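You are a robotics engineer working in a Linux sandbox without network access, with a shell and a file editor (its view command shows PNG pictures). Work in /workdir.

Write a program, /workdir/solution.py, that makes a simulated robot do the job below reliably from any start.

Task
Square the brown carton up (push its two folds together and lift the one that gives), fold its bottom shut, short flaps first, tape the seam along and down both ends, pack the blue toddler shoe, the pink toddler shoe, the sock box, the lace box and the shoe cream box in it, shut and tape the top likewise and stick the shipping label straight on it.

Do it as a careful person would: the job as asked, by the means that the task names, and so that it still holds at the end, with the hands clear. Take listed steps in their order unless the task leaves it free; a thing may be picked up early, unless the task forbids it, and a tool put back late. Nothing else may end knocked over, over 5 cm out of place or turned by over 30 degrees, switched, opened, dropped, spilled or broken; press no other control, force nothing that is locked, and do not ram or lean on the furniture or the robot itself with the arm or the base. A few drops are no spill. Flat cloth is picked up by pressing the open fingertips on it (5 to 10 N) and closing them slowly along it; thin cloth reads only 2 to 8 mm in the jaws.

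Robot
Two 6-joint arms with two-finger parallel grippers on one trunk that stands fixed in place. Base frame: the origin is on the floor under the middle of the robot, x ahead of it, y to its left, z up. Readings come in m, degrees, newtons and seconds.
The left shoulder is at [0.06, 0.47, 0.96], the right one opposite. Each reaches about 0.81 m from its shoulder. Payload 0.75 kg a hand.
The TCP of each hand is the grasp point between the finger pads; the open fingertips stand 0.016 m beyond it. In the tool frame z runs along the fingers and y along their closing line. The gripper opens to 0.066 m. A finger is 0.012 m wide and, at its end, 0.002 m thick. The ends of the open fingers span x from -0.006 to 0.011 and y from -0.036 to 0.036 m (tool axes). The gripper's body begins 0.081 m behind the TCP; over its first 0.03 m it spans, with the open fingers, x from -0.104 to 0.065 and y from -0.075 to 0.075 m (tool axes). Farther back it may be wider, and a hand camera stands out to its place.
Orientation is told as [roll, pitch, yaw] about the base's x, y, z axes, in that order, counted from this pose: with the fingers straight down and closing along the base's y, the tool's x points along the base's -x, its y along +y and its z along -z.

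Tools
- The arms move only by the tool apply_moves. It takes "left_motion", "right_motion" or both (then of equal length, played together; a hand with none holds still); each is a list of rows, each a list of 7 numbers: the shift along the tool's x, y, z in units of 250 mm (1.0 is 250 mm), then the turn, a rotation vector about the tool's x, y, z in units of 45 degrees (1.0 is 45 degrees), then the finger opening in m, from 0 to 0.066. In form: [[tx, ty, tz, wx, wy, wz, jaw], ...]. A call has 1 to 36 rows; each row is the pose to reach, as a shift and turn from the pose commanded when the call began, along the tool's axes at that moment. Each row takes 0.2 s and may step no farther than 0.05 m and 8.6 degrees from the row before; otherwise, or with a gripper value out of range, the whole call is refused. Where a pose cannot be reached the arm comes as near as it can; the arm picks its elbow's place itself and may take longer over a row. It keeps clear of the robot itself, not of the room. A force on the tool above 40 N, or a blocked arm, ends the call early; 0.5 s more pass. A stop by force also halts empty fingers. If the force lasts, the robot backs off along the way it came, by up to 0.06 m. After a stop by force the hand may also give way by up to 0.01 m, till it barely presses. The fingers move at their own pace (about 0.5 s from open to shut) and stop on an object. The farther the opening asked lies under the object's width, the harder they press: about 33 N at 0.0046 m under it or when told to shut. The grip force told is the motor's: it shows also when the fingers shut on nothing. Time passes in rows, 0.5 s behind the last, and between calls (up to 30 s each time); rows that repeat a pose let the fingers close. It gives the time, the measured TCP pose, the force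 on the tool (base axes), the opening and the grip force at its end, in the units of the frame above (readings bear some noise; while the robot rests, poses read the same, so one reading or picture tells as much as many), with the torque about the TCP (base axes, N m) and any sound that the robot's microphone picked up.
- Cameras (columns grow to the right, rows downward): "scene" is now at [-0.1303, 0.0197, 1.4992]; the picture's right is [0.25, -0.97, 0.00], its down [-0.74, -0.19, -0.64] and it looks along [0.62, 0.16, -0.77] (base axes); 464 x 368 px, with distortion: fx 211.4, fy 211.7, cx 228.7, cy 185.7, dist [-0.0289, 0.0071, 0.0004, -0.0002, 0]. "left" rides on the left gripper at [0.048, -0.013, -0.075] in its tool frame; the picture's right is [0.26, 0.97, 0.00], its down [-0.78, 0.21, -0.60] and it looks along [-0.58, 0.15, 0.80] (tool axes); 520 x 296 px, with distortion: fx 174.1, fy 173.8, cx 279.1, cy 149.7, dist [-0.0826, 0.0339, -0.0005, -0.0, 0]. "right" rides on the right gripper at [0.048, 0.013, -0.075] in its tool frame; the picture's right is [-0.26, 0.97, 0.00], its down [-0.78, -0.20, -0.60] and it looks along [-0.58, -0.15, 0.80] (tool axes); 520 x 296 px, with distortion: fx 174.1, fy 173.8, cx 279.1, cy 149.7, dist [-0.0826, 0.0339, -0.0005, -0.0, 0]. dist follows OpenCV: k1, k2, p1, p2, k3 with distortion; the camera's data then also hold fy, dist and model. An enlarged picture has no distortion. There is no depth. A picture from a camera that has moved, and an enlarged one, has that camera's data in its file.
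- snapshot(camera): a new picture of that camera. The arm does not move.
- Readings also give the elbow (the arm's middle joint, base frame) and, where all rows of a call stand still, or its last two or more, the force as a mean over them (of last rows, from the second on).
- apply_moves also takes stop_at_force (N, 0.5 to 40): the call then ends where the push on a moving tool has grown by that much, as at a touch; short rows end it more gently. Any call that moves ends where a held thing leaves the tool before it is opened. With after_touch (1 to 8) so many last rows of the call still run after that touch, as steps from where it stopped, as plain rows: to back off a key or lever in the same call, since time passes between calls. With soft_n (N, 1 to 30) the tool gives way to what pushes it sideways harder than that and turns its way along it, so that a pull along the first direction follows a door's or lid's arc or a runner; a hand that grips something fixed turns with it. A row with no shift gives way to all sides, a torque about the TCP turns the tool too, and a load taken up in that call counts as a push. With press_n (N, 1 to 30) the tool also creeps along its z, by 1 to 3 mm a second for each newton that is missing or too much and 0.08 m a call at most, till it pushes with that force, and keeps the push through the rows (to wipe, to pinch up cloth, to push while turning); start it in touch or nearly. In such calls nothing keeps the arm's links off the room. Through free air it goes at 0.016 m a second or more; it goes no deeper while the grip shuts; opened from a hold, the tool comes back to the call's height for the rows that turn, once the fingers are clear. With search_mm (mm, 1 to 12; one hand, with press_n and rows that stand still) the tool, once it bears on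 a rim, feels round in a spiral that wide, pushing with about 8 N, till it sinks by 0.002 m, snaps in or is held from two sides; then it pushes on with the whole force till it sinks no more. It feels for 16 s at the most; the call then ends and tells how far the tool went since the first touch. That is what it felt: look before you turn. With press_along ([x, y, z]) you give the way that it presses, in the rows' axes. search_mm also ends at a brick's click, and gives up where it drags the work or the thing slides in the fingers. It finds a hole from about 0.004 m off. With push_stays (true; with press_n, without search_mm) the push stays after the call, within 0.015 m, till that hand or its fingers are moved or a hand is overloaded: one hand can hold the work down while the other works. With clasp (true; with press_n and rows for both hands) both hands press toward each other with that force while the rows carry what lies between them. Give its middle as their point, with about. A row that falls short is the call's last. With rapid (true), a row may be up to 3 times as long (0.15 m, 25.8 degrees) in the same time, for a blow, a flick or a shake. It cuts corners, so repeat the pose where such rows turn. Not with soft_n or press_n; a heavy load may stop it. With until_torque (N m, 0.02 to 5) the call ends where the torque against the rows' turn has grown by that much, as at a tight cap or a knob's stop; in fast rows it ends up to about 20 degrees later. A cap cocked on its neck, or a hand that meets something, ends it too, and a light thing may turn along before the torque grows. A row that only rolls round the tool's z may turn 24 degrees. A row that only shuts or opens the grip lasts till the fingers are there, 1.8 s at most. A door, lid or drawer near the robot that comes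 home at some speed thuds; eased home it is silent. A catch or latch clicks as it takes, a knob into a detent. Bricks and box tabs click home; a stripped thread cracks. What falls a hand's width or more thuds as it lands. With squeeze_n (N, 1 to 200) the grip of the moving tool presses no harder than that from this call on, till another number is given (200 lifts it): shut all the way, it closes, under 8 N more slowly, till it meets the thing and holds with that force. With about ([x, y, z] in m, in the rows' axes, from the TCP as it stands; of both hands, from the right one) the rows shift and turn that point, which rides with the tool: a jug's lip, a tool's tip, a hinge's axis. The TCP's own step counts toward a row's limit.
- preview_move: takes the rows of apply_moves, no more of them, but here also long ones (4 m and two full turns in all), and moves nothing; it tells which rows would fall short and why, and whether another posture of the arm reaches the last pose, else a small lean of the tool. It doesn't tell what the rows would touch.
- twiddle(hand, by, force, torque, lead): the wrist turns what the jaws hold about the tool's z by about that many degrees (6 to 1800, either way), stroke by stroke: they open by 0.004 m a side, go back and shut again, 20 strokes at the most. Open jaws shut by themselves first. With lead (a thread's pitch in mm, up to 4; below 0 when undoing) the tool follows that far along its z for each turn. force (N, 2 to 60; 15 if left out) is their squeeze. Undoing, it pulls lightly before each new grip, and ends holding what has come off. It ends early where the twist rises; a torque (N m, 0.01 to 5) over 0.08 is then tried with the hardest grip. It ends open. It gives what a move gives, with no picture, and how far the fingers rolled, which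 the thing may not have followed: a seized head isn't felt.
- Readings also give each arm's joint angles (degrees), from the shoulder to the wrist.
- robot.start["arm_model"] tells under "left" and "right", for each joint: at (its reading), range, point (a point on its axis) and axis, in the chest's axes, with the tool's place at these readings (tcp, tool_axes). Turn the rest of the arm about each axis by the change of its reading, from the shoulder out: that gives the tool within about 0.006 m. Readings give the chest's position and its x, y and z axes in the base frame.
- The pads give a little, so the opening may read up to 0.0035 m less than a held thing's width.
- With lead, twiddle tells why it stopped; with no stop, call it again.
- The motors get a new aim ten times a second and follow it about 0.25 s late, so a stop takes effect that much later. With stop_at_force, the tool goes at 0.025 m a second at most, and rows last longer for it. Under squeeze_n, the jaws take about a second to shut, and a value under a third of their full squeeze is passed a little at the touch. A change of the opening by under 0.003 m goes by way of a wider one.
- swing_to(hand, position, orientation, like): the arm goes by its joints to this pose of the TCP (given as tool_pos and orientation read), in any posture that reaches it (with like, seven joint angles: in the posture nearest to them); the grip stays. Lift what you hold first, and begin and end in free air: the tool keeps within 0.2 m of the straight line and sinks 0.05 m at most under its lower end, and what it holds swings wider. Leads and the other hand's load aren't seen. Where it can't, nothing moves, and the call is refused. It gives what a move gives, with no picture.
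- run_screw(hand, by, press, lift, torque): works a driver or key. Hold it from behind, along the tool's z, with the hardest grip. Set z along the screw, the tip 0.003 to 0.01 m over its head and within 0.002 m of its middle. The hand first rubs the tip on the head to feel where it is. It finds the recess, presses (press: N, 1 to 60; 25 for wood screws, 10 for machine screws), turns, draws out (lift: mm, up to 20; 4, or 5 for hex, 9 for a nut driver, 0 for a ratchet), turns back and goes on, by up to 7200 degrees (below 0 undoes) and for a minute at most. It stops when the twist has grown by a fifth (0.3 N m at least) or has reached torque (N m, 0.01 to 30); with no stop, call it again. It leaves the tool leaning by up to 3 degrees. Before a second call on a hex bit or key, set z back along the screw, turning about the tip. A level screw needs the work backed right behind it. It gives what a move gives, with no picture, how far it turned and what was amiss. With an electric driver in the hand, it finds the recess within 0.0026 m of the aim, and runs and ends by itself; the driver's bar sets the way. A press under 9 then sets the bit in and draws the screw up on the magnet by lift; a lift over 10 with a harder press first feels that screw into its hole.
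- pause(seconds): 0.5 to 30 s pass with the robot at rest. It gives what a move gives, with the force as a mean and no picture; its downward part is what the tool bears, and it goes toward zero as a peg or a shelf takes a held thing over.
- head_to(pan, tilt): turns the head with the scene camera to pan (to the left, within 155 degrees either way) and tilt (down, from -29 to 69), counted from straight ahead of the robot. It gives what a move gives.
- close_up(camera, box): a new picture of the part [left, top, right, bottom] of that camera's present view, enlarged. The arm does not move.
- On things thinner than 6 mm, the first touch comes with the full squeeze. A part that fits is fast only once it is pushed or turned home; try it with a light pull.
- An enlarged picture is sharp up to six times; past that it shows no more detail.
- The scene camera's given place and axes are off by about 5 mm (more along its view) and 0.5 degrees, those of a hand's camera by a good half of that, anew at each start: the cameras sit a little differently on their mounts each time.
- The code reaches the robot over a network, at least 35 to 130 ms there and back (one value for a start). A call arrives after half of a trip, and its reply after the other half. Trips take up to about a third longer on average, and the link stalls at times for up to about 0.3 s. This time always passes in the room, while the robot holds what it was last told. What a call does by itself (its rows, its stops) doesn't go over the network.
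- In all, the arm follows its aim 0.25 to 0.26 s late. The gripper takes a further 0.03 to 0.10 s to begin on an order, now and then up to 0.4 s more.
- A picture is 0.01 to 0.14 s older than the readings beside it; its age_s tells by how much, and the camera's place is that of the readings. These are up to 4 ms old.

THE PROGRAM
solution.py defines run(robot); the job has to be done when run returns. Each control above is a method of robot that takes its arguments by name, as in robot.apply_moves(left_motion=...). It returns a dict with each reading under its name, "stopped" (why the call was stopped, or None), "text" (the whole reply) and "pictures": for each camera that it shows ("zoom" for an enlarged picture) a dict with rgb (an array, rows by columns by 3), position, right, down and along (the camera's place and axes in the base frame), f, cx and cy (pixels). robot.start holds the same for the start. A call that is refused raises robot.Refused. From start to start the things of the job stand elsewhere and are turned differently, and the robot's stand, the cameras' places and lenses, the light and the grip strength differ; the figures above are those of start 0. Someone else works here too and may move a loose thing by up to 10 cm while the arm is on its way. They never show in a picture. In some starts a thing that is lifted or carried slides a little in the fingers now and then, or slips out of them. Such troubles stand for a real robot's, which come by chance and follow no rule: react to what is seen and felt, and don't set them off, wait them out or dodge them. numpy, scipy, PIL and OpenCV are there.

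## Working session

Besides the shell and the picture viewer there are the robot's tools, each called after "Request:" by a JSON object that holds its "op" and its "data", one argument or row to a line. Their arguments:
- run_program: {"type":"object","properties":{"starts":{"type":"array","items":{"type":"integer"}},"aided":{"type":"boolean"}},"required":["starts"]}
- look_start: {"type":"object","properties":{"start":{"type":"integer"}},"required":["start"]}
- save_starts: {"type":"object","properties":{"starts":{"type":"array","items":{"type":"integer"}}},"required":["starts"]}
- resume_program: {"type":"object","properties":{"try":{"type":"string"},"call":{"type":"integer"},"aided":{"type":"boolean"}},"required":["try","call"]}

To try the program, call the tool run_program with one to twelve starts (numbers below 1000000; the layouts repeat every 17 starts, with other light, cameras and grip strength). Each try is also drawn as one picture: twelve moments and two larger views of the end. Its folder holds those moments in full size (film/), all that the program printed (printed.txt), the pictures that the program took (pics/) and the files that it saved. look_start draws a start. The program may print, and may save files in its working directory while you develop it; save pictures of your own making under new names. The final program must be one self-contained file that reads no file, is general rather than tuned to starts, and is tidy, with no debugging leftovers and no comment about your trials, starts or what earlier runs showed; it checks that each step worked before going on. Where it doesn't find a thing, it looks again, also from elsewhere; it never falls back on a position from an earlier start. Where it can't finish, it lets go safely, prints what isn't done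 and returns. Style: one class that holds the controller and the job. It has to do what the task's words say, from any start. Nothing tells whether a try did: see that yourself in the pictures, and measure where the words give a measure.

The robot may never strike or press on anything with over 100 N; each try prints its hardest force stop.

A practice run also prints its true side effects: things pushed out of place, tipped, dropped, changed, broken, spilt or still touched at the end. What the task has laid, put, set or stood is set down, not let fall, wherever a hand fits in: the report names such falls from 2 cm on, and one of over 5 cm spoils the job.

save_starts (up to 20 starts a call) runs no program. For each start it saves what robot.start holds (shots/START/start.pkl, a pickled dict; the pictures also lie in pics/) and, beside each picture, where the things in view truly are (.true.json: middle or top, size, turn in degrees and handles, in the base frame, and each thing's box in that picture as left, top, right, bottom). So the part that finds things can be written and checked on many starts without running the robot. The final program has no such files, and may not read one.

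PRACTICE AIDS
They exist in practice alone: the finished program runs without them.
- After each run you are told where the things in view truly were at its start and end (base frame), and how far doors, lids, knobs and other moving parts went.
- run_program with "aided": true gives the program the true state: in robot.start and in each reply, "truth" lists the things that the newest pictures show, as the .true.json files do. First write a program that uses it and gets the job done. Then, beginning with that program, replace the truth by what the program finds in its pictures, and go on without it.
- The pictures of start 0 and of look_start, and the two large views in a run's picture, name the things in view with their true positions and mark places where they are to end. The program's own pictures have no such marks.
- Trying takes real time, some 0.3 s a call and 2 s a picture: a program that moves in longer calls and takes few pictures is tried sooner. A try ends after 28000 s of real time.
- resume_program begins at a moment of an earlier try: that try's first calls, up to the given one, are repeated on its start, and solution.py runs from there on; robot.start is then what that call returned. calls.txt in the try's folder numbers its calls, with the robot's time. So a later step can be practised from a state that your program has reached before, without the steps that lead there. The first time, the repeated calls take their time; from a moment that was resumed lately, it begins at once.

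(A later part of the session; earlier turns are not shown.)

View /workdir/pics/a.png

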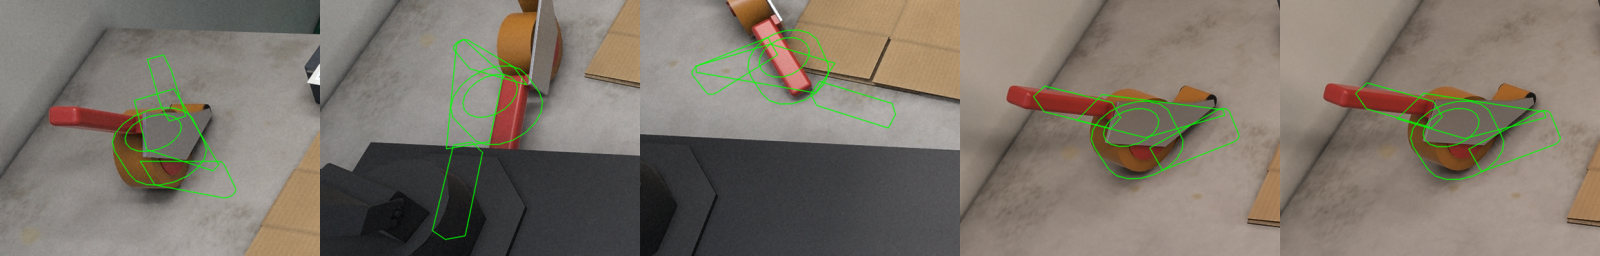

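```bash
cd /workdir; wc base.py; sed -n 1,420p base.py
```

```text
 1754 11156 91573 base.py
import re
from collections import namedtuple
from contextlib import suppress
from itertools import permutations, product

import cv2
import numpy as np
from scipy.optimize import least_squares, minimize
from scipy.spatial.transform import Rotation as Rot

X, Y, Z = np.eye(3)
DOWN = np.diag([-1.0, 1.0, -1.0])
HANDS = ("left", "right")
SIDE = {"left": 1, "right": -1}
LIMITS = np.array([[-175, 175], [-104, 70], [2, 178], [-175, 175], [-105, 126], [-175, 175.0]])
STIFFNESS = np.array([72, 300, 250, 70, 110, 20.0])
FRICTION = np.array([0.27, 0.52, 0.52, 0.22, 0.15, 0.38])
SAG = np.array([0, 2.2, 1.8, 5.7, 4.8, 0])
FINGERTIP = np.array([0.0025, 0, 0.016])
TABLE = 0.74
DECK = 0.183, 0.835  # front edge and height of the robot's own deck
SHOULDER = {hand: np.array([0.06, 0.47 * g, 0.96]) for hand, g in SIDE.items()}
# Points on the open hand in tool axes: fingers, rail, hand camera, the housing opposite and the wrist.
HAND = np.array([[x, s * y, z] for s in (1, -1) for x, y, z in (
    (-6, 35, 16), (11, 35, 16), (-13, 42, -6), (15, 42, -6), (-20, 49, -28), (19, 49, -28), (-26, 56, -50), (22, 56, -50),
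    (30, 75, -72), (0, 75, -72), (-30, 75, -72), (30, 25, -72), (-30, 25, -72), (60, 22, -64), (60, 22, -85),
    (-105, 22, -90), (35, 30, -150), (35, 30, -200))]) / 1000

# Where a hand is to be, how wide its jaws are, and the force with which it pushes there.
Pose = namedtuple("Pose", "p axes jaw push twist", defaults=(None, 0 * X, 0 * X))
# A thing's reference point and axes.
Place = namedtuple("Place", "p axes")
# A picture with its camera's place, axes, focal length and centre, and the kind of each pixel.
View = namedtuple("View", "rgb p axes f centre kinds", defaults=(None,))


def vec(*a):
    return np.array(a, float)


def unit(v):
    return np.asarray(v, float) / np.linalg.norm(v)


def turn(axis, degrees):
    return cv2.Rodrigues(unit(axis) * np.radians(degrees))[0]


def angle_between(a, b):
    return np.degrees(np.arccos(np.clip(((a * b).sum() - 1) / 2, -1, 1)))


def cs(degrees):
    return np.cos(np.radians(degrees)), np.sin(np.radians(degrees))


def frame(along, closing):
    """Tool axes with the fingers along one direction, closing as nearly as can be along another."""
    z = unit(along)
    y = unit(closing - z * (closing @ z))
    return np.column_stack([np.cross(y, z), y, z])


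def aimed(heading, pitch):
    """Tool axes with the fingers pointing to a heading and down by a pitch, closing level."""
    return turn(Z, heading) @ turn(Y, pitch - 90) @ DOWN


def tip(point, axes, jaw=None, push=0 * X):
    """The tool pose that puts the fingertips' middle at a point."""
    return Pose(point - 0.016 * axes[:, 2], axes, jaw, push)


def within(place, *point):
    return place.p + place.axes @ point


def forward(hand, q):
    """Tool place, tool axes and each joint's (point, axis) at these joint angles."""
    g = SIDE[hand]
    p, axes, joints = SHOULDER[hand], np.eye(3), []
    links = (0 * X, vec(0.06, 0, 0.3), 0.2 * X, 0.1 * X, 0.1 * X, 0.1 * X)
    for a, axis, link in zip(q - vec(0, 0, 90, 0, 0, 0), (-g * Z, Y, Y, -g * X, Y, -g * X), links):
        joints.append((p, axes @ axis))
        axes = axes @ turn(axis, a)
        p = p + axes @ link
    return p, axes @ turn(Y, -90) @ DOWN, joints


def inverse(hand, p, axes):
    """The two wrist postures that reach a tool pose; none if it is too far."""
    g = SIDE[hand]
    w = p - 0.2 * axes[:, 2] - SHOULDER[hand]
    d = np.linalg.norm(w)
    if not 0.05 < d < 0.604:
        return []
    waist = np.degrees(np.arctan2(w[1], w[0]))
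    upper = np.degrees(np.arccos(w[2] / d) - np.arccos((0.0036 + d * d) / (0.6119 * d)))
    fore = upper + 90 - np.degrees(np.arccos((0.1836 - d * d) / 0.18356))
    wrist = (turn(Z, waist) @ turn(Y, fore)).T @ axes @ DOWN @ turn(Y, 90)
    pitch = np.degrees(np.arccos(np.clip(wrist[0, 0], -1, 1)))
    return [vec(-g * waist, upper - 11.31, fore + 101.31 - upper,
                -g * np.degrees(np.arctan2(s * wrist[1, 0], -s * wrist[2, 0])), s * pitch,
                -g * np.degrees(np.arctan2(s * wrist[0, 1], s * wrist[0, 2]))) for s in (1, -1)]


def margin(q):
    return min((q - LIMITS[:, 0]).min(), (LIMITS[:, 1] - q).min())


def nearest(hand, p, axes, q):
    """The posture for a tool pose that follows on from q, or None."""
    return min(inverse(hand, p, axes), key=lambda s: np.abs(s - q).sum(), default=None)


def eased(hand, pose, pivot=0.016 * Z):
    """The pose, leaned toward the shoulder about a point of the tool as far as its reach asks for."""
    shoulder, point = SHOULDER[hand], pose.p + pose.axes @ pivot
    for _ in range(60):
        wrist = pose.p - 0.2 * pose.axes[:, 2]
        if np.linalg.norm(wrist - shoulder) < 0.595 and inverse(hand, pose.p, pose.axes)[0][1] < 64:
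            break
        axes = turn(np.cross(wrist - point, shoulder - point), 0.5) @ pose.axes
        pose = pose._replace(p=point - axes @ pivot, axes=axes)
    return pose


def reaching(hand, pose, bend=0):
    """The least twisted posture for a pose, with the wrist bent down (1) or up (-1) if asked; or None."""
    postures = [q for q in inverse(hand, pose.p, pose.axes) if margin(q) > 3 and q[4] * bend >= 0]
    return min(postures, key=lambda q: abs(q[3]) + 0.3 * abs(q[5]), default=None)


def lowest(hand, q):
    p, axes, _ = forward(hand, q)
    return p[2] + (HAND @ axes[2]).min()


def arched(hand, start, end):
    """Nine postures from start to end, with the shoulder raised where the hand would sag."""
    way = np.linspace(start, end, 9)
    for q, height in zip(way[1:-1], np.linspace(lowest(hand, start), lowest(hand, end), 9)[1:]):
        while lowest(hand, q) < height and q[1] > -90:
            q[1] -= 1
    return way


def rows_needed(hand, start, end):
    """How many rows an even turn of the joints from one posture to another takes."""
    pieces = 1 + int(np.abs(end - start).max() / 15)
    tools = [forward(hand, q) for q in np.linspace(start, end, pieces + 1)]
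    return int(np.ceil(pieces * max(max(1, np.linalg.norm(b[0] - a[0]) / 0.032, angle_between(a[1], b[1]) / 5.6)
                                    for a, b in zip(tools, tools[1:]))))


def between(a, b, t):
    """The pose a share t of the straight way from a to b."""
    return Pose(a.p + t * (b.p - a.p), a.axes @ (Rot.from_matrix(a.axes.T @ b.axes) ** t).as_matrix(),
                a.jaw if b.jaw is None else b.jaw, a.push + t * (b.push - a.push), a.twist + t * (b.twist - a.twist))


def lag(hand, q, sense, pose):
    """How far the soft joints, rubbing in this sense, stay behind their orders under this pose's push."""
    p, axes, joints = forward(hand, q)
    lever = vec(*[np.cross(p - 0.12 * axes[:, 2] - point, axis)[2] for point, axis in joints])
    torque = vec(*[axis @ (np.cross(p - point, pose.push) + pose.twist) for point, axis in joints])
    return sense * FRICTION - SAG * lever + np.degrees(torque / STIFFNESS)


def as_view(picture):
    axes = Rot.from_matrix(np.column_stack([picture[k] for k in ("right", "down", "along")])).as_matrix()
    return View(picture["rgb"], vec(*picture["position"]), axes, picture["f"], vec(picture["cx"], picture["cy"]))


def project(view, points):
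    local = (points - view.p) @ view.axes
    return view.centre + view.f * local[..., :2] / local[..., 2:]


def at_height(view, pixels, z):
    """Where the rays through these pixels reach a height."""
    rays = np.insert((pixels - view.centre) / view.f, 2, 1, axis=-1) @ view.axes.T
    return view.p + rays * (z - view.p[2]) / rays[..., 2:]


def remounted(view, error):
    """The view of a camera that sits off by this shift (mm) and turn (degrees)."""
    return view._replace(p=view.p + view.axes @ error[:3] / 1000,
                         axes=view.axes @ Rot.from_rotvec(error[3:], degrees=True).as_matrix())


def opened(mask, size):
    """A mask without the parts that are thinner than size."""
    return cv2.morphologyEx(mask.astype(np.uint8), cv2.MORPH_OPEN, np.ones((size, size))) > 0


def blobs(mask):
    """The pixels of each connected part of a mask, the largest first."""
    count, labels = cv2.connectedComponents(mask.astype(np.uint8))
    order = 1 + np.argsort(-np.bincount(labels.ravel(), minlength=count)[1:])
    return [np.argwhere(labels == i)[:, ::-1] for i in order[:12]]


# Kinds of pixel: ranges of hue, saturation and brightness against the bench. Later ones go first.
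KINDS = {
    "hidden": (0, 0, 0, 0, 0, 0), "other": (0, 360, 0, 1, 0, 2), "bench": (0, 360, 0, 0.2, 0.55, 2),
    "drab": (15, 55, 0.08, 0.2, 0.55, 2), "white": (0, 360, 0, 0.2, 1.12, 2),
    "dark": (0, 360, 0, 1, 0, 0.55), "violet": (200, 360, 0.15, 1, 0.25, 2), "blue": (185, 215, 0.15, 0.6, 0.85, 2),
    "pink": (335, 380, 0.15, 0.5, 0.8, 2), "brown": (22, 46, 0.16, 1, 0.2, 2), "tape": (24, 42, 0.54, 1, 0.2, 2),
    "red": (350, 371, 0.48, 1, 0.3, 2), "orange": (11, 25, 0.5, 1, 0.4, 2), "yellow": (44, 68, 0.3, 1, 0.5, 2),
    "green": (110, 157, 0.3, 1, 0.25, 2)}
# A convex piece of a thing: the kinds of pixel that speak for it, those that say nothing, and its weight.
Part = namedtuple("Part", "corners fitting neutral weight", defaults=("dark", 1))


def kinds(rgb, bench):
    relative = cv2.GaussianBlur(np.minimum(rgb / bench, 253 / bench.max()).astype(np.float32), None, 0.6)
    hue, saturation, value = cv2.split(cv2.cvtColor(relative, cv2.COLOR_RGB2HSV))
    value = np.maximum(value, (rgb / bench).mean(axis=2))
    found = np.zeros(hue.shape, np.uint8)
    for i, (h0, h1, s0, s1, v0, v1) in enumerate(KINDS.values()):
        found[((hue - h0) % 360 <= h1 - h0) & (saturation >= s0) & (saturation <= s1) & (value >= v0) & (value <= v1)] = i
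    return found


def arm_pieces(hand, q):
    """Convex pieces of a forearm and of the body of its hand."""
    p, axes, pivots = forward(hand, q)
    spans = (([-0.035, 0.03], [-0.075, 0.075], [-0.092, -0.072]), ([-0.105, 0], [-0.022, 0.022], [-0.135, -0.09]),
             ([-0.035, 0.035], [-0.03, 0.03], [-0.22, -0.07]))
    return [p + block(*s) @ axes.T for s in spans] + [np.vstack([pivots[i][0] + block(*[[-0.025, 0.025]] * 3) for i in (2, 4)])]


def finger_pieces(hand, q, jaw):
    p, axes, _ = forward(hand, q)
    finger = np.vstack([HAND[:8] - 0.033 * Y, HAND[:8] * (1, 0, 1)]) + jaw / 2 * Y
    return [p + finger * (1, side, 1) @ axes.T for side in (1, -1)]


def uncovered(view, pieces):
    """The pixels of a view that the robot's deck and these pieces leave free."""
    points = at_height(view, np.indices(view.rgb.shape[1::-1]).T, DECK[1])
    free = ((points[..., 0] > DECK[0]) | ((points - view.p) @ view.axes[:, 2] < 0)).astype(np.uint8, order="C")
    for piece in pieces:
        cv2.fillConvexPoly(free, cv2.convexHull(project(view, piece).clip(-3e4, 3e4).astype(np.int32)), 0)
    return free > 0


def sorted_out(view, bench, shown):
    """The view with the kinds of its shown pixels, judged against the bench as this very picture shows it."""
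    pale = view.rgb[among("bench white")[kinds(view.rgb, bench)] & shown]
    own = np.median(pale, axis=0) if len(pale) > 20000 else bench
    return view._replace(kinds=shown * kinds(view.rgb, own * np.sqrt(bench.sum() / own.sum())))


def among(names):
    """Which kinds are named; drab can be a stain on the bench as well as board in a cold light."""
    return np.array([kind in names.replace("bench", "bench drab") for kind in KINDS])


def block(xs, ys, zs):
    return np.array(list(product(xs, ys, zs)), float)


def drum(x, y, rx, ry, zs):
    return np.array([(x + rx * c, y + ry * s, z) for c, s in map(cs, range(0, 360, 20)) for z in zs])


def tally(view, parts, place):
    """For each part, drawn over the ones before it, how many pixels of each kind it covers."""
    outlines = [project(view, place.p + part.corners @ place.axes.T) for part in parts]
    every, size = np.vstack(outlines), view.kinds.shape[::-1]
    low = np.clip(every.min(axis=0), 0, np.subtract(size, 1)).astype(int)
    high = np.clip(every.max(axis=0) + 2, low + 1, size).astype(int)
    seen = view.kinds[low[1]:high[1], low[0]:high[0]]
    drawn = np.zeros(seen.shape, np.uint8)
    for i, outline in enumerate(outlines):
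        cv2.fillConvexPoly(drawn, cv2.convexHull((16 * (outline - low)).clip(-1e5, 1e5).astype(np.int32)), i + 1, shift=4)
    return cv2.calcHist([drawn, seen.copy()], [0, 1], None, [len(parts), len(KINDS)], [1, len(parts) + 1, 0, len(KINDS)])


def worth(parts):
    return np.array([p.weight * (2.0 * among(p.fitting) + (among(p.neutral + " hidden") & ~among(p.fitting)) - 1) for p in parts])


def fit(view, model, guesses, doubt=0):
    """The numbers for which model(numbers), parts and their place, fits best; a step of 1 is a small change."""
    values = worth(model(guesses[0])[0])

    def score(x):
        return (tally(view, *model(x)) * values).sum() - np.sum(doubt * x * x)

    def climb(x):
        for step in (8, 3):
            x = minimize(lambda x: -score(x), x, method="Nelder-Mead", options=dict(
                initial_simplex=x + step * np.eye(len(x) + 1, len(x)), xatol=0.2, fatol=50, maxfev=120 * len(x))).x
        return x

    return max(map(climb, sorted(guesses, key=score)[-4:]), key=score)


def likeness(view, parts, place):
    """Of the weighted pixels that the parts cover, the shares that speak for them and against them."""
    counts, values = tally(view, parts, place), worth(parts)
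    whole = 1 + counts.sum(axis=1) @ [part.weight for part in parts]
    return (counts * values.clip(0)).sum() / whole, (counts * (-values).clip(0)).sum() / whole


def nudged(place, x):
    """A place shifted on the bench by x[0], x[1] millimetres and turned by x[2] half degrees."""
    return Place(place.p + vec(x[0], x[1], 0) / 1000, turn(Z, x[2] / 2) @ place.axes)


def shoe(colour):
    sole = np.vstack([drum(-0.05, 0, 0.029, 0.02, [0]), drum(0.026, 0, 0.048, 0.029, [0.002])])
    welt, collar = sole * (0.95, 0.85, 1) + 0.023 * Z, drum(-0.046, 0, 0.028, 0.015, [0.076, 0.079])
    vamp = np.vstack([drum(-0.016, 0, 0.002, 0.007, [0.073]), drum(0.047, 0, 0.02, 0.012, [0.037])])
    return Thing(colour, [
        Part(np.vstack([drum(0, 0, 0.105, 0.05, [0]), drum(-0.04, 0, 0.055, 0.035, [0.09])]), "bench white", "brown", 0.5),
        Part(sole, "dark violet red", "brown"),
        Part(np.vstack([sole + 0.008 * Z, sole + 0.023 * Z]), "white bench", "blue", 0.5),
        Part(np.vstack([welt, vamp]), "dark violet", "white blue"),
        Part(np.vstack([welt[:18], collar]), "dark violet", "white blue pink"),
        Part(collar, colour, "white bench violet", 5),
        Part(drum(-0.046, 0, 0.019, 0.008, [0.079]), "white", "bench " + colour, 1.5)],
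        [block([-0.08, 0.08], [-0.03, 0.03], [0, 0.04]), block([-0.08, 0.025], [-0.02, 0.02], [0, 0.083])], vec(-0.02, 0, 0.018))


def on_side(thing, side):
    """A shoe that has fallen over, to be taken by the upper edge of its sole."""
    parts = [part._replace(corners=(part.corners - 0.04 * Z) @ turn(X, -103 * side) + 0.026 * Z) for part in thing.parts[4:0:-1]]
    return Thing("dark violet", [thing.parts[0]._replace(corners=drum(-0.01, 0, 0.11, 0.06, [0, 0.05])), *parts],
                 grip=vec(0.02, 0.024 * side, 0.056))


def packet(colour, length, width, height):
    body = block([-length / 2, length / 2], [-width / 2, width / 2], [0, height])
    return Thing(colour, [Part(body, colour, "dark brown tape red other white"),
                          Part(body[1::2] * (0.8, 0.8, 1), colour, " ".join(KINDS))], [body], 0.008 * Z, least=0.08)


def carton(legs, rack, flaps):
    """A carton racked off square by some degrees, its upper flaps folded by these angles, its lower ones open or shut."""
    across, along = turn(Z, rack) @ X * (0.085 + 0.0035 * cs(rack)[0]), (0.1255 + 0.003 * cs(rack)[0]) * Y
    corners = [along - across, along + across, across - along, -across - along]
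    pieces = [[corner - depth * Z for corner in corners for depth in (0.001, 0.196 if legs else 0.114)]]
    for a, b, angle, hinge in zip(corners, corners[1:] + corners[:1], flaps, (-0.005, -0.001) * 2):
        flap = turn(a - b, -angle) @ Z * 0.084
        pieces.append([end + hinge * Z + out for end in (a, b) for out in (0, flap)])
    return [Part(np.array(piece), "brown tape", "drab dark violet orange other yellow") for piece in pieces]


def drooping(slope, droop):
    """The label, held at a slope by its near end and drooping by some degrees more at its far end."""
    slopes = slope + droop * vec(0.15, 0.7, 0.95, 1)
    line = np.cumsum([-0.057 * X] + [turn(Y, a) @ X * 0.0285 for a in slopes], axis=0)
    return [LABEL[0]._replace(corners=np.array([p + y * Y for p in ends for y in (-0.038, 0.038)]))
            for ends in zip(line, line[1:])]


def lying(fold, rack):
    """The place of a carton that lies on a long wall, bottom to the robot, from that of its left fold."""
    c, s = cs(rack)
    return Place(within(fold, -0.0573, 0.085 * s - 0.127, 0.002 + 0.0865 * c), fold.axes @ turn(Y, -90))


def both_folds(fold):
    return vec(fold.p, within(fold, 0, -0.422, 0))


def gap(points, place, body):
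    """How far the nearest of some points keeps off a block that stands at a place."""
    local = (points - place.p) @ place.axes
    return np.maximum(body[0] - local, local - body[-1]).max(axis=-1).min(axis=-1)


def footprint(place, body, rim=0):
    spans = [np.linspace(body[0, i] - rim, body[-1, i] + rim, 9) for i in (0, 1)]
    return place.p + block(*spans, [0]) @ place.axes.T


# What to look for: a telling colour, the parts, the blocks that it fills, where it is gripped, the height of its place, the width
# of a close-up, the area where it can be, how far it can be turned and its least likeness. A good's x runs along its length.
Thing = namedtuple("Thing", "colour parts bodies grip height field area turned least",
                   defaults=((), None, TABLE, 0.3, ((0.15, -0.75), (0.72, 0.3)), 180, 0.45))
GOODS = {"blue shoe": shoe("blue"), "pink shoe": shoe("pink"), "sock box": packet("orange", 0.08, 0.048, 0.032),
         "lace box": packet("yellow", 0.07, 0.04, 0.024), "shoe cream box": packet("green", 0.06, 0.042, 0.034)}
FLAT = [Part(block([-0.139, 0.139], [-0.422, 0], [0.004, 0.011]), "brown", "dark violet other yellow")]
LABEL = [Part(block([-0.057, 0.057], [-0.038, 0.038], [0]), "white", "bench", 3)]
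FEEDER = [Part(block([-0.05, 0.1], [-0.08, 0.08], [-0.075, 0]), "bench white", "brown", 0.5),
          Part(block([-0.033, 0.085], [-0.06, 0.06], [-0.075, 0]), "dark violet", "")] + LABEL
GUN = [Part(np.vstack([drum(0.141, -0.05, 0.012, 0.012, [-0.024, 0.024]), block([0.082], [0.036], [-0.024, 0.024])]),
            "tape", "dark brown violet bench", 0),
       Part(drum(0.035, 0.011, 0.054, 0.054, [-0.024, 0.024]), "tape yellow", "dark brown red orange violet other white"),
       Part(drum(0.035, 0.011, 0.037, 0.037, [0.026]), "red pink", "dark orange violet other"),
       Part(block([-0.153, -0.033], [-0.03, -0.006], [-0.016, 0.016]), "red pink", "dark orange violet")]
GUN_PLATE = vec((-45, 31, 28), (-45, -24, 28), (68, -24, 28), (150, 47, 28), (142, 56, 28)) / 1000
OVERTURNED_GUN = [part._replace(corners=part.corners * (1, -1, 1)) for part in GUN]
OVERTURNED_GUN.append(Part(GUN_PLATE, "bench white", "dark violet blue other", 0.5))
THINGS = {**GOODS,
          "flat carton": Thing("brown", FLAT, field=0.7, area=((0.2, -0.2), (0.65, 0.55)), turned=60),
          "open carton": Thing("brown", [], [block([-0.09, 0.09], [-0.13, 0.13], [-1, 0.085])]),
          "tape gun": Thing("red", GUN, (), vec(-0.05, -0.018, -0.006), 0.769, 0.45, ((0.15, 0.1), (0.75, 0.85))),
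          "label": Thing("white", FEEDER, height=0.815, area=((0.45, 0.1), (0.9, 0.6)), turned=70)}
# The other ways in which things can come to lie when they fall.
TOPPLED = {name: [on_side(THINGS[name], side) for side in (1, -1)] for name in GOODS if name.endswith("shoe")}
TOPPLED["tape gun"] = [THINGS["tape gun"]._replace(parts=OVERTURNED_GUN, grip=vec(-0.05, 0.018, -0.006))]
# Where the carton stands while its bottom is taped, while it is packed, while its top is taped and at the end.
UPENDED = Place(vec(0.35, 0.085, 0.938), turn(Z, -44))
PACKING = Place(vec(0.355, 0.02, 0.855), turn(Z, -31))
CLOSING = Place(vec(0.367, 0.093, 0.855), turn(Z, -26))
LABELLING = Place(vec(0.365, -0.01, 0.855), turn(Z, -25))
# The tape gun's axes run to its nose, toward its roll and out of the side that lies up.
GUN_GRIP = vec(-0.05, -0.018, -0.012)
GUN_ROLLER = vec(0.141, -0.05, 0)
GUN_SLANT = turn(Y, -41) @ turn(Z, 180) @ DOWN
GUN_WEIGHT = 3.5 * Z
# The way from beside the far end of the carton round the right hand to its near end, as gun_at takes it.
GUN_ROUND = [(y, z, lean, (0, 0), -0.08, 0, 2) for y, z, lean in ((0.2, 0.05, 10), (0.08, 0.07, -15), (-0.11, 0.07, -15))]
GUN_ROUND.append((-0.115, 0.045, -12))
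```

```bash
cd /workdir; sed -n 420,860p base.py
```

```text
GUN_ROUND.append((-0.115, 0.045, -12))


def intrusion(name, place, rooms):
    """How far a good at a place reaches into any of some blocks at their places."""
    points = np.vstack([footprint(place, body) + body[-1, 2] * Z for body in GOODS[name].bodies])
    return -min(gap(points, *room) for room in rooms)


def covered(view, places):
    """The pixels of a view that the goods at these places take up."""
    mask = np.zeros_like(view.kinds)
    for name in GOODS.keys() & places.keys():
        outline = np.vstack([footprint(places[name], b, 0.012) + z * Z for b in GOODS[name].bodies for z in b[:2, 2]])
        if ((outline - view.p) @ view.axes[:, 2]).min() > 0.02:
            cv2.fillConvexPoly(mask, cv2.convexHull(project(view, outline).astype(np.int32)), 1)
    return mask > 0


def clearance(points, name, places):
    """How far points keep off the deck and off all things at these places but one."""
    deck = np.maximum(points[..., 0] - DECK[0], points[..., 2] - DECK[1]).min(axis=-1) - 0.012
    return np.min([deck] + [gap(points, places[other], body) for other in places.keys() - {name}
                            for body in THINGS[other].bodies], axis=0)


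def bench_colour(view):
    u, v = project(view, block(np.arange(0.3, 0.6, 0.01), np.arange(-0.25, 0.55, 0.01), [TABLE])).astype(int).T
    colours = view.rgb[v, u] + 1.0
    return np.median(colours[colours[:, 2] >= np.percentile(colours[:, 2], 60)], axis=0)


def follow(view, parts, place):
    """The place near a known one where the parts fit best."""
    return nudged(place, fit(view, lambda x: (parts, nudged(place, x)), [np.zeros(3)]))


def search(view, thing, area):
    """The best place for a thing, tried about the pixels of its colour within an area of the bench; or None."""
    mark = [part for part in thing.parts if thing.colour in part.fitting][0].corners.mean(axis=0)
    points = at_height(view, np.argwhere(among(thing.colour)[view.kinds])[:, ::-1], thing.height + mark[2])
    points = points[((points[:, :2] > area[0]) & (points[:, :2] < area[1])).all(axis=1)]
    if len(points) < 8:
        return None
    chance, origin = np.random.default_rng(0), Place(thing.height * Z, np.eye(3))
    guesses = [np.r_[1000 * (point - turn(Z, yaw) @ mark)[:2] + chance.normal(0, 10, 2), 2 * yaw]
               for point, yaw in zip(chance.choice(points, 2500), thing.turned * chance.uniform(-1, 1, 2500))]
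    return nudged(origin, fit(view, lambda x: (thing.parts, nudged(origin, x)), guesses))


def merit(view, parts, place):
    return (tally(view, parts, place) * worth(parts)).sum()


def best_match(view, things, area):
    """Which of some things fits best within an area, and its place; or None."""
    matches = [(thing, place) for thing in things if (place := search(view, thing, area))]
    return max(matches, key=lambda match: merit(view, match[0].parts, match[1]), default=(None, None))


def convincing(view, parts, place, least=0.08):
    agreeing, against = likeness(view, parts, place)
    return agreeing > least and against < 0.6 * agreeing


def redness(view, box, points):
    """How much redder some points on the carton's middle plane look than the board to both sides of them."""
    tint = cv2.GaussianBlur(np.log(view.rgb + 8.0) @ (1, -0.75, -0.25), None, 2.5)
    pixels = project(view, box.p + np.array([points + x * X for x in (0, -0.052, 0.052)]) @ box.axes.T)
    middle, *sides = cv2.remap(tint, pixels.astype(np.float32), None, cv2.INTER_LINEAR)
    return middle - np.percentile(sides, 60)


def bearing(v):
    return np.degrees(np.arctan2(v[1], v[0]))


def heading(place):
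    return bearing(place.axes[:, 0])


def close(a, b, distance, degrees):
    """Whether two places lie within a distance, with their lengths in line within some degrees."""
    return np.linalg.norm(a.p - b.p) < distance and abs((heading(a) - heading(b) + 90) % 180 - 90) < degrees


def partway(a, b, t):
    return Place(*between(Pose(*a), Pose(*b), t)[:2])


def together(steps):
    """Each hand's way, from a list of the poses of both."""
    return {h: [step[h] for step in steps] for h in steps[0]}


def demand(condition, complaint):
    if not condition:
        raise RuntimeError(complaint)


class Packer:
    def __init__(self, robot):
        self.robot = robot
        self.reading = robot.start
        self.offset = {h: np.zeros(6) for h in HANDS}
        self.mount = np.zeros(6)
        self.scene = as_view(robot.start["pictures"]["scene"])
        self.sent = {h: self.as_read(h) for h in HANDS}
        self.aim = {h: Pose(*self.measured(h), 0.066) for h in HANDS}
        self.sense = {h: np.zeros(6) for h in HANDS}
        self.drift = {h: np.zeros(6) for h in HANDS}
        self.astray = set(HANDS)
        self.bench = self.box = self.flaps = self.held = self.gun_spot = self.gun_home = None
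        self.load, self.brought = None, set()
        self.heard = ""
        self.floor, self.off_middle, self.tries = dict.fromkeys(HANDS, 0), 0, 0
        self.gaping = self.carrying = self.strip_laid = False
        self.things, self.places, self.fallen = dict(THINGS), {}, set()

    # ---- arms ----

    def call(self, name, **arguments):
        reply = getattr(self.robot, name)(**arguments)
        if "left_tool_pos" in reply:
            self.reading = reply
        self.heard += str(reply.get("heard", ""))
        return reply

    def as_read(self, hand):
        axes = Rot.from_euler("xyz", self.reading[hand + "_orientation"], degrees=True).as_matrix()
        return np.array(self.reading[hand + "_tool_pos"]), axes @ DOWN

    def joints(self, hand):
        return np.delete(self.reading[hand + "_joint angles"], 2) + self.offset[hand]

    def measured(self, hand):
        return forward(hand, self.joints(hand))[:2]

    def tip_of(self, hand):
        return within(Place(*self.measured(hand)), 0, 0, 0.016)

    def width(self, hand):
        return self.reading[hand + "_gripper_width"]

    def order(self, hand, q, sense, pose):
        """The tool pose to ask for so that the joints truly come to rest at q."""
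        return forward(hand, q - self.offset[hand] - self.drift[hand] + lag(hand, q, sense, pose))[:2]

    def settle(self, *hands):
        """Let hands that touch nothing come to rest, and learn how far off their aim they do."""
        self.call("pause", seconds=0.6)
        for h in hands:
            miss = self.joints(h) - self.posture(h)
            if np.abs(miss).max() < 5:
                self.drift[h] = self.drift[h] + 0.7 * miss

    def realign(self, hand):
        """Give an arm its order outright; at first and after a motion was cut short, that is only roughly known."""
        self.drift[hand] = np.zeros(6)
        p, axes = self.order(hand, self.posture(hand), self.sense[hand], self.aim[hand])
        with suppress(self.robot.Refused):
            self.call("swing_to", hand=hand, position=p.tolist(), like=self.reading[hand + "_joint angles"],
                      orientation=Rot.from_matrix(axes @ DOWN).as_euler("xyz", degrees=True).tolist())
            self.sent[hand] = p, axes
            self.astray.remove(hand)

    def posture(self, hand):
        """The joint angles that the hand is aimed at."""
        q = nearest(hand, *self.aim[hand][:2], self.joints(hand))
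        return self.joints(hand) if q is None else q

    def swing(self, bend=0, **poses):
        """Take hands by their joints to poses in free air."""
        poses = {h: eased(h, pose) for h, pose in poses.items()}
        ends = {h: reaching(h, pose, bend) for h, pose in poses.items()}
        demand(all(q is not None for q in ends.values()), "a place is out of the arm's reach")
        for _ in range(3):
            reason = self.play({h: [(between(self.aim[h], pose, i / 8), q)
                                    for i, q in enumerate(arched(h, self.posture(h), ends[h]))] for h, pose in poses.items()})
            if not reason or self.reading["stopped"]:
                break
        demand(not reason, reason)
        for hand in sorted(self.astray & poses.keys()):
            self.realign(hand)
        self.settle(*poses)

    def move(self, left=None, right=None, step=0.025, spin=5.5, hold=0, **options):
        """Take one or both hands along straight lines through their poses."""
        corners = {h: w if isinstance(w, list) else [w] for h, w in zip(HANDS, (left, right)) if w is not None}
        ways = {h: [(self.aim[h], self.posture(h))] for h in corners}
        for i in range(max(map(len, corners.values()))):
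            legs = {h: (ways[h][-1][0], w[min(i, len(w) - 1)]) for h, w in corners.items()}
            count = max(max(np.linalg.norm(b.p - a.p) / step, angle_between(a.axes, b.axes) / spin,
                            np.linalg.norm(b.push - a.push) / 3) for a, b in legs.values())
            for h, (a, b) in legs.items():
                for t in np.linspace(0, 1, int(count) + 2)[1:]:
                    pose = eased(h, between(a, b, t))
                    q = nearest(h, pose.p, pose.axes, ways[h][-1][1])
                    demand(q is not None and margin(q) > 3, f"the {h} arm cannot follow its way")
                    ways[h].append((pose, q))
        reason = self.play({h: way + way[-1:] * hold for h, way in ways.items()}, **options)
        demand(not reason or "stop_at_force" in options, reason)

    def play(self, ways, **options):
        """Run through lists of (pose, joint angles) together, in rows that are short enough."""
        sense = dict(self.sense)
        orders = {h: [(way[0][0], self.order(h, way[0][1], sense[h], way[0][0]), sense[h])] for h, way in ways.items()}
        if all(np.abs(self.row(h, *orders[h][0][:2])[:6]).max() < 0.008 for h in ways):
            orders = {h: [] for h in ways}
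        for i in range(1, len(next(iter(ways.values())))):
            count = max(rows_needed(h, way[i - 1][1], way[i][1]) for h, way in ways.items())
            for h, way in ways.items():
                (a, qa), (b, qb) = way[i - 1:i + 1]
                for t in np.arange(1, count + 1) / count:
                    pose, sense[h] = between(a, b, t), np.clip(sense[h] + (qb - qa) / count / 0.15, -1, 1)
                    orders[h].append((pose, self.order(h, qa + t * (qb - qa), sense[h], pose), sense[h]))
        return self.send(orders, **options)

    def row(self, hand, pose, order):
        p, axes = self.sent[hand]
        turned = Rot.from_matrix(axes.T @ order[1]).as_rotvec(degrees=True)
        return np.r_[axes.T @ (order[0] - p) / 0.25, turned / 45, pose.jaw].tolist()

    def send(self, orders, **options):
        """Give the arms their orders, passing over slight shortfalls; tell why the motion was cut short, if it was."""
        while any(orders.values()):
            rows = {h + "_motion": [self.row(h, *o[:2]) for o in orders[h][:36]] for h in orders}
            reply = self.call("apply_moves", **rows, **options)
            if reply["stopped"]:
                for h in HANDS:
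                    self.aim[h], self.sent[h] = Pose(*self.measured(h), self.aim[h].jaw), self.as_read(h)
                self.astray.update(HANDS)
                return reply["stopped"]
            short = {key.split()[0]: text for key, text in reply.items() if "out of reach" in key}
            done = min((int(re.search(r"\d+", text)[0]) for text in short.values()), default=36)
            for h in orders:
                (self.aim[h], self.sent[h], self.sense[h]), orders[h] = orders[h][:done][-1], orders[h][done:]
            for h in short:
                self.astray.add(h)
                self.sent[h] = self.order(h, self.joints(h), self.sense[h], self.aim[h])
                self.aim[h] = Pose(*self.measured(h), *self.aim[h][2:])
            for h, text in short.items():
                step = self.row(h, *orders[h][0][:2]) if orders[h] else np.zeros(6)
                if not re.search(r"short by 0\.00", text) or np.linalg.norm(step[:3]) > 0.19 or np.linalg.norm(step[3:6]) > 0.185:
                    return f"the {h} hand falls short in {text}"
        return None

    def grip(self, hand, jaw, **options):
        self.move(**{hand: self.aim[hand]._replace(jaw=jaw)}, **options)

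    def shifted(self, hand, shift, **changes):
        return self.aim[hand]._replace(p=self.aim[hand].p + shift, **changes)

    def park(self, *hands):
        """Raise the hands out of the camera's view of the bench."""
        self.swing(**{h: Pose(vec(0.32, 0.4 * SIDE[h], 1.24), aimed(-15 * SIDE[h], 50)) for h in hands})

    # ---- camera ----

    def look(self, point, width, camera="scene"):
        """A close-up of a field that wide around a point, by the scene camera or that on a hand."""
        def placed(picture):
            view = as_view(picture)
            if camera == "scene":
                return remounted(view, self.mount)
            (read, read_axes), (p, axes) = self.as_read(camera), self.measured(camera)
            return view._replace(p=p + axes @ read_axes.T @ (view.p - read), axes=axes @ read_axes.T @ view.axes)

        whole = self.scene if camera == "scene" else placed(self.call("snapshot", camera=camera)["pictures"][camera])
        size = vec(*whole.rgb.shape[1::-1])
        half = size / 2 * min(1, width * whole.f / ((point - whole.p) @ whole.axes[:, 2]) / (1.26 * size[1]))
        middle = np.clip(project(whole, point), half, size - half)
        box = np.r_[middle - half, middle + half].round().astype(int).tolist()
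        view = placed(self.call("close_up", camera=camera, box=box)["pictures"]["zoom"])
        if self.bench is None:
            return view
        if camera == "scene":
            return sorted_out(view, self.bench, uncovered(view, [piece for h in HANDS for piece in arm_pieces(h, self.joints(h))]))
        paleness = view.rgb.min(axis=2)
        bench = np.median(view.rgb[paleness >= np.percentile(paleness, 65)], axis=0) + 1
        return sorted_out(view, bench, uncovered(view, finger_pieces(camera, self.joints(camera), self.width(camera))))

    def fingertip(self, hand):
        """A close-up of the shut fingers and the pixel of their tip."""
        p, axes = self.measured(hand)
        view = self.look(p, 0.22)
        root, end = project(view, p + vec(0 * X, FINGERTIP * Z) @ axes.T)
        grey = cv2.medianBlur(view.rgb.max(axis=2), 3)
        near = cv2.circle(np.zeros_like(grey), end.astype(int), 90, 1, -1) > 0
        finger = blobs(opened(near & (grey <= np.percentile(grey[near], [2, 75]).mean()), 5))[0]
        reach = finger @ unit(end - root)
        last = reach > reach.max() - 12
        return view, finger[last].mean(axis=0) + (reach.max() - reach[last].mean()) * unit(end - root)

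    def show_fingertips(self, hand, room):
        """Show the shut fingers to the camera over plain parts of the bench, in many postures."""
        grey = cv2.GaussianBlur(np.log(room.rgb.max(axis=2) + 5.0), None, 0.8)
        plain = (np.hypot(*np.gradient(grey)) < 0.07) & (grey > np.percentile(grey, 90) - 0.45)
        clearance = cv2.distanceTransform(plain.astype(np.uint8), cv2.DIST_L2, 3)
        chance, g, sightings = np.random.default_rng(0), SIDE[hand], []
        low, high = vec(0.25, -0.2, 0.88, -30, 20, -50), vec(0.55, 0.42, 1.12, 150, 105, 50)
        for draw in low + (high - low) * chance.beta(0.5, 0.5, (20000, 6)):
            p, axes = draw[:3] * (1, g, 1), aimed(-g * draw[3], draw[4]) @ turn(Z, draw[5])
            u, v = project(room, p + axes @ FINGERTIP).astype(int)
            ground = at_height(room, vec(u, v), TABLE)
            if ground[0] > 0.66 or abs(ground[1]) > 0.6 or clearance[v, u] < 8 or unit(p - room.p) @ axes[:, 2] > 0.7:
                continue
            q = reaching(hand, Pose(p, axes))
            if q is None or lowest(hand, q) < 0.86 or abs(q[4]) < 15 or g * (p - 0.2 * axes[:, 2])[1] > 0.48:
                continue
            try:
                self.swing(**{hand: Pose(p, axes, 0)})
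                sightings.append((hand, self.joints(hand), *self.fingertip(hand)))
            except IndexError:
                continue
            if len(sightings) == 24:
                break
        self.park(hand)
        return sightings

    def calibrate(self):
        """Find how the camera is mounted and how far each joint's reading is off."""
        self.park(*HANDS)
        self.call("head_to", pan=3, tilt=50)
        self.scene = as_view(self.call("snapshot", camera="scene")["pictures"]["scene"])
        room = self.look(vec(0.4, 0, TABLE), 9)
        sightings = [s for hand in HANDS for s in self.show_fingertips(hand, room)]

        def unpack(x):
            return x[:6], {"left": np.r_[x[6:11], 0], "right": np.r_[x[11:16], 0]}, FINGERTIP + x[16:] / 1000

        def misses(x):
            mount, offset, fingertip = unpack(x)
            errors = [x / np.r_[5, 5, 8, [0.5] * 3, [1.5, 1, 1, 3, 3] * 2, [2] * 3]]
            for hand, q, view, pixel in sightings:
                p, axes, _ = forward(hand, q + offset[hand])
                seen = project(remounted(view, mount), p + axes @ fingertip)
                errors.append((seen - pixel) * 1000 * np.linalg.norm(p - view.p) / view.f)
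            return np.concatenate(errors)

        rough = least_squares(misses, np.zeros(19), loss="soft_l1")
        self.mount, self.offset, _ = unpack(least_squares(misses, rough.x, loss="cauchy", f_scale=2).x)
        self.scene, self.bench = remounted(self.scene, self.mount), bench_colour(room)
        self.aim = {h: Pose(*self.measured(h), self.aim[h].jaw) for h in HANDS}

    # ---- finding ----

    def outlooks(self, name):
        """Ways to look for a thing: where it was last, at its part of the bench, and from the hands above that."""
        def from_above(point, height):
            hand = HANDS[int(point[1] < 0)]
            if hand in idle:
                near = Pose(vec(point[0] - 0.1, point[1], height), aimed(0, 110), 0.066)
                far = Pose(near.p + 0.1 * X, aimed(bearing(point - SHOULDER[hand]), 50) @ turn(Z, 150), 0.066)
                self.swing(**{hand: near if angle_between(eased(hand, near).axes, near.axes) < 20 else far})
                yield point, 9, hand
                self.park(hand)

        (near, right), (far, left) = THINGS[name].area
        idle = [h for h in HANDS if not self.aim[h].push.any()]
        if name in self.places:
            last = self.places[name]
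            if name in GOODS and self.box and self.screened(name, last):
                yield from from_above(last.p, 1.0)
            yield last.p, THINGS[name].field + 0.2, "scene"
            self.park(*idle)
        for width in (0.8, 0.5):
            for y in np.linspace(right + width / 3, left - width / 3, int(2 * (left - right) / width) + 1):
                yield vec((near + far) / 2, y, TABLE), width, "scene"
        for y in np.clip(np.linspace(right, left, 5)[[2, 1, 3]], -0.5, 0.45):
            yield from from_above(vec(0.42 if abs(y) > 0.1 else 0.55, y, TABLE), 1.06)

    def screened(self, name, place):
        """Whether the carton, standing open for packing, hides some of a good from the scene camera."""
        rays = np.linspace(footprint(place, GOODS[name].bodies[0], -0.01), self.scene.p, 50)
        return gap(np.vstack(rays), PACKING, *THINGS["open carton"].bodies) < 0

    def find(self, name):
        def without_others(view):
            others = {other: place for other, place in self.places.items() if other != name and len(lies) > 1}
            return view._replace(kinds=view.kinds * ~covered(view, others))

        lies = [THINGS[name]] + TOPPLED.get(name, []) * (name in self.fallen)
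        for point, width, camera in self.outlooks(name):
            thing, place = best_match(without_others(self.look(point, width, camera)), lies, lies[0].area)
            if place:
                middle = within(place, *thing.parts[-1].corners.mean(axis=0)) if thing.field > 0.5 else place.p
                view = without_others(self.look(middle, thing.field, camera))
                thing, place = best_match(view, lies, middle[:2] + thing.field * vec([-0.3], [0.3]))
                if place and convincing(view, thing.parts, place, thing.least):
                    if camera in HANDS:
                        self.park(camera)
                    self.things[name], self.places[name] = thing, place
                    return place
        raise RuntimeError(f"the {name} is nowhere to be seen")

    def find_tube(self):
        """The left fold of the lying carton, and by how much it is racked."""
        last = self.places["flat carton"]
        view = self.look(within(last, 0, -0.17, 0.06), 0.75)

        def model(x):
            return carton(True, x[3], [0] * 4), lying(nudged(last, x), x[3])

        x = fit(view, model, [vec(0, y, 0, rack) for y in (-50, 0, 50) for rack in (-85, -60, -40, -10)])
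        demand(convincing(view, *model(x)), "the carton is not where it was laid")
        self.places["flat carton"] = nudged(last, x)
        return nudged(last, x), x[3]

    def find_box(self, *foldings):
        """Look where the standing carton has got to; its upper flaps should be folded in about one of these ways."""
        last, legs = self.box, self.box.p[2] > 0.9
        view = self.look(last.p - 0.04 * Z, 0.6)

        def attempt(folded):
            def model(x):
                return carton(legs, (-2 if legs else 2) + x[3] / 2, 2 * x[4:] + folded), nudged(last, x)

            guesses = [np.r_[shift, np.zeros(5)] for shift in block(*[[-50, 0, 50]] * 3)]
            x = fit(view, model, guesses, np.r_[0, 0, 0, 1 + np.mean(folded), np.ones(4)])
            return *model(x), 2 * x[4:] + folded

        parts, place, flaps = max(map(attempt, foldings), key=lambda a: merit(view, *a[:2]))
        agreeing, against = likeness(view, parts, place)
        demand(agreeing > 0.4 and against < 0.2, "the carton does not stand as it should")
        self.box, self.flaps = place, flaps
        return place

    def approach(self, hand, name, go_to):
        """Bring a hand up to a thing by go_to(place), again if it has been moved meanwhile; tell where it lies."""
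        unmoved = False
        for _ in range(4):
            last, thing = self.places[name], self.things[name]
            go_to(last)
            self.settle(hand)
            view = self.look(last.p, thing.field, hand)
            place = follow(view, thing.parts, last)
            self.note_glance(name, view, place)
            if convincing(view, thing.parts, place, max(0.2, thing.least)) and close(place, last, 0.015, 9):
                return partway(last, place, 0.5)
            if unmoved:
```

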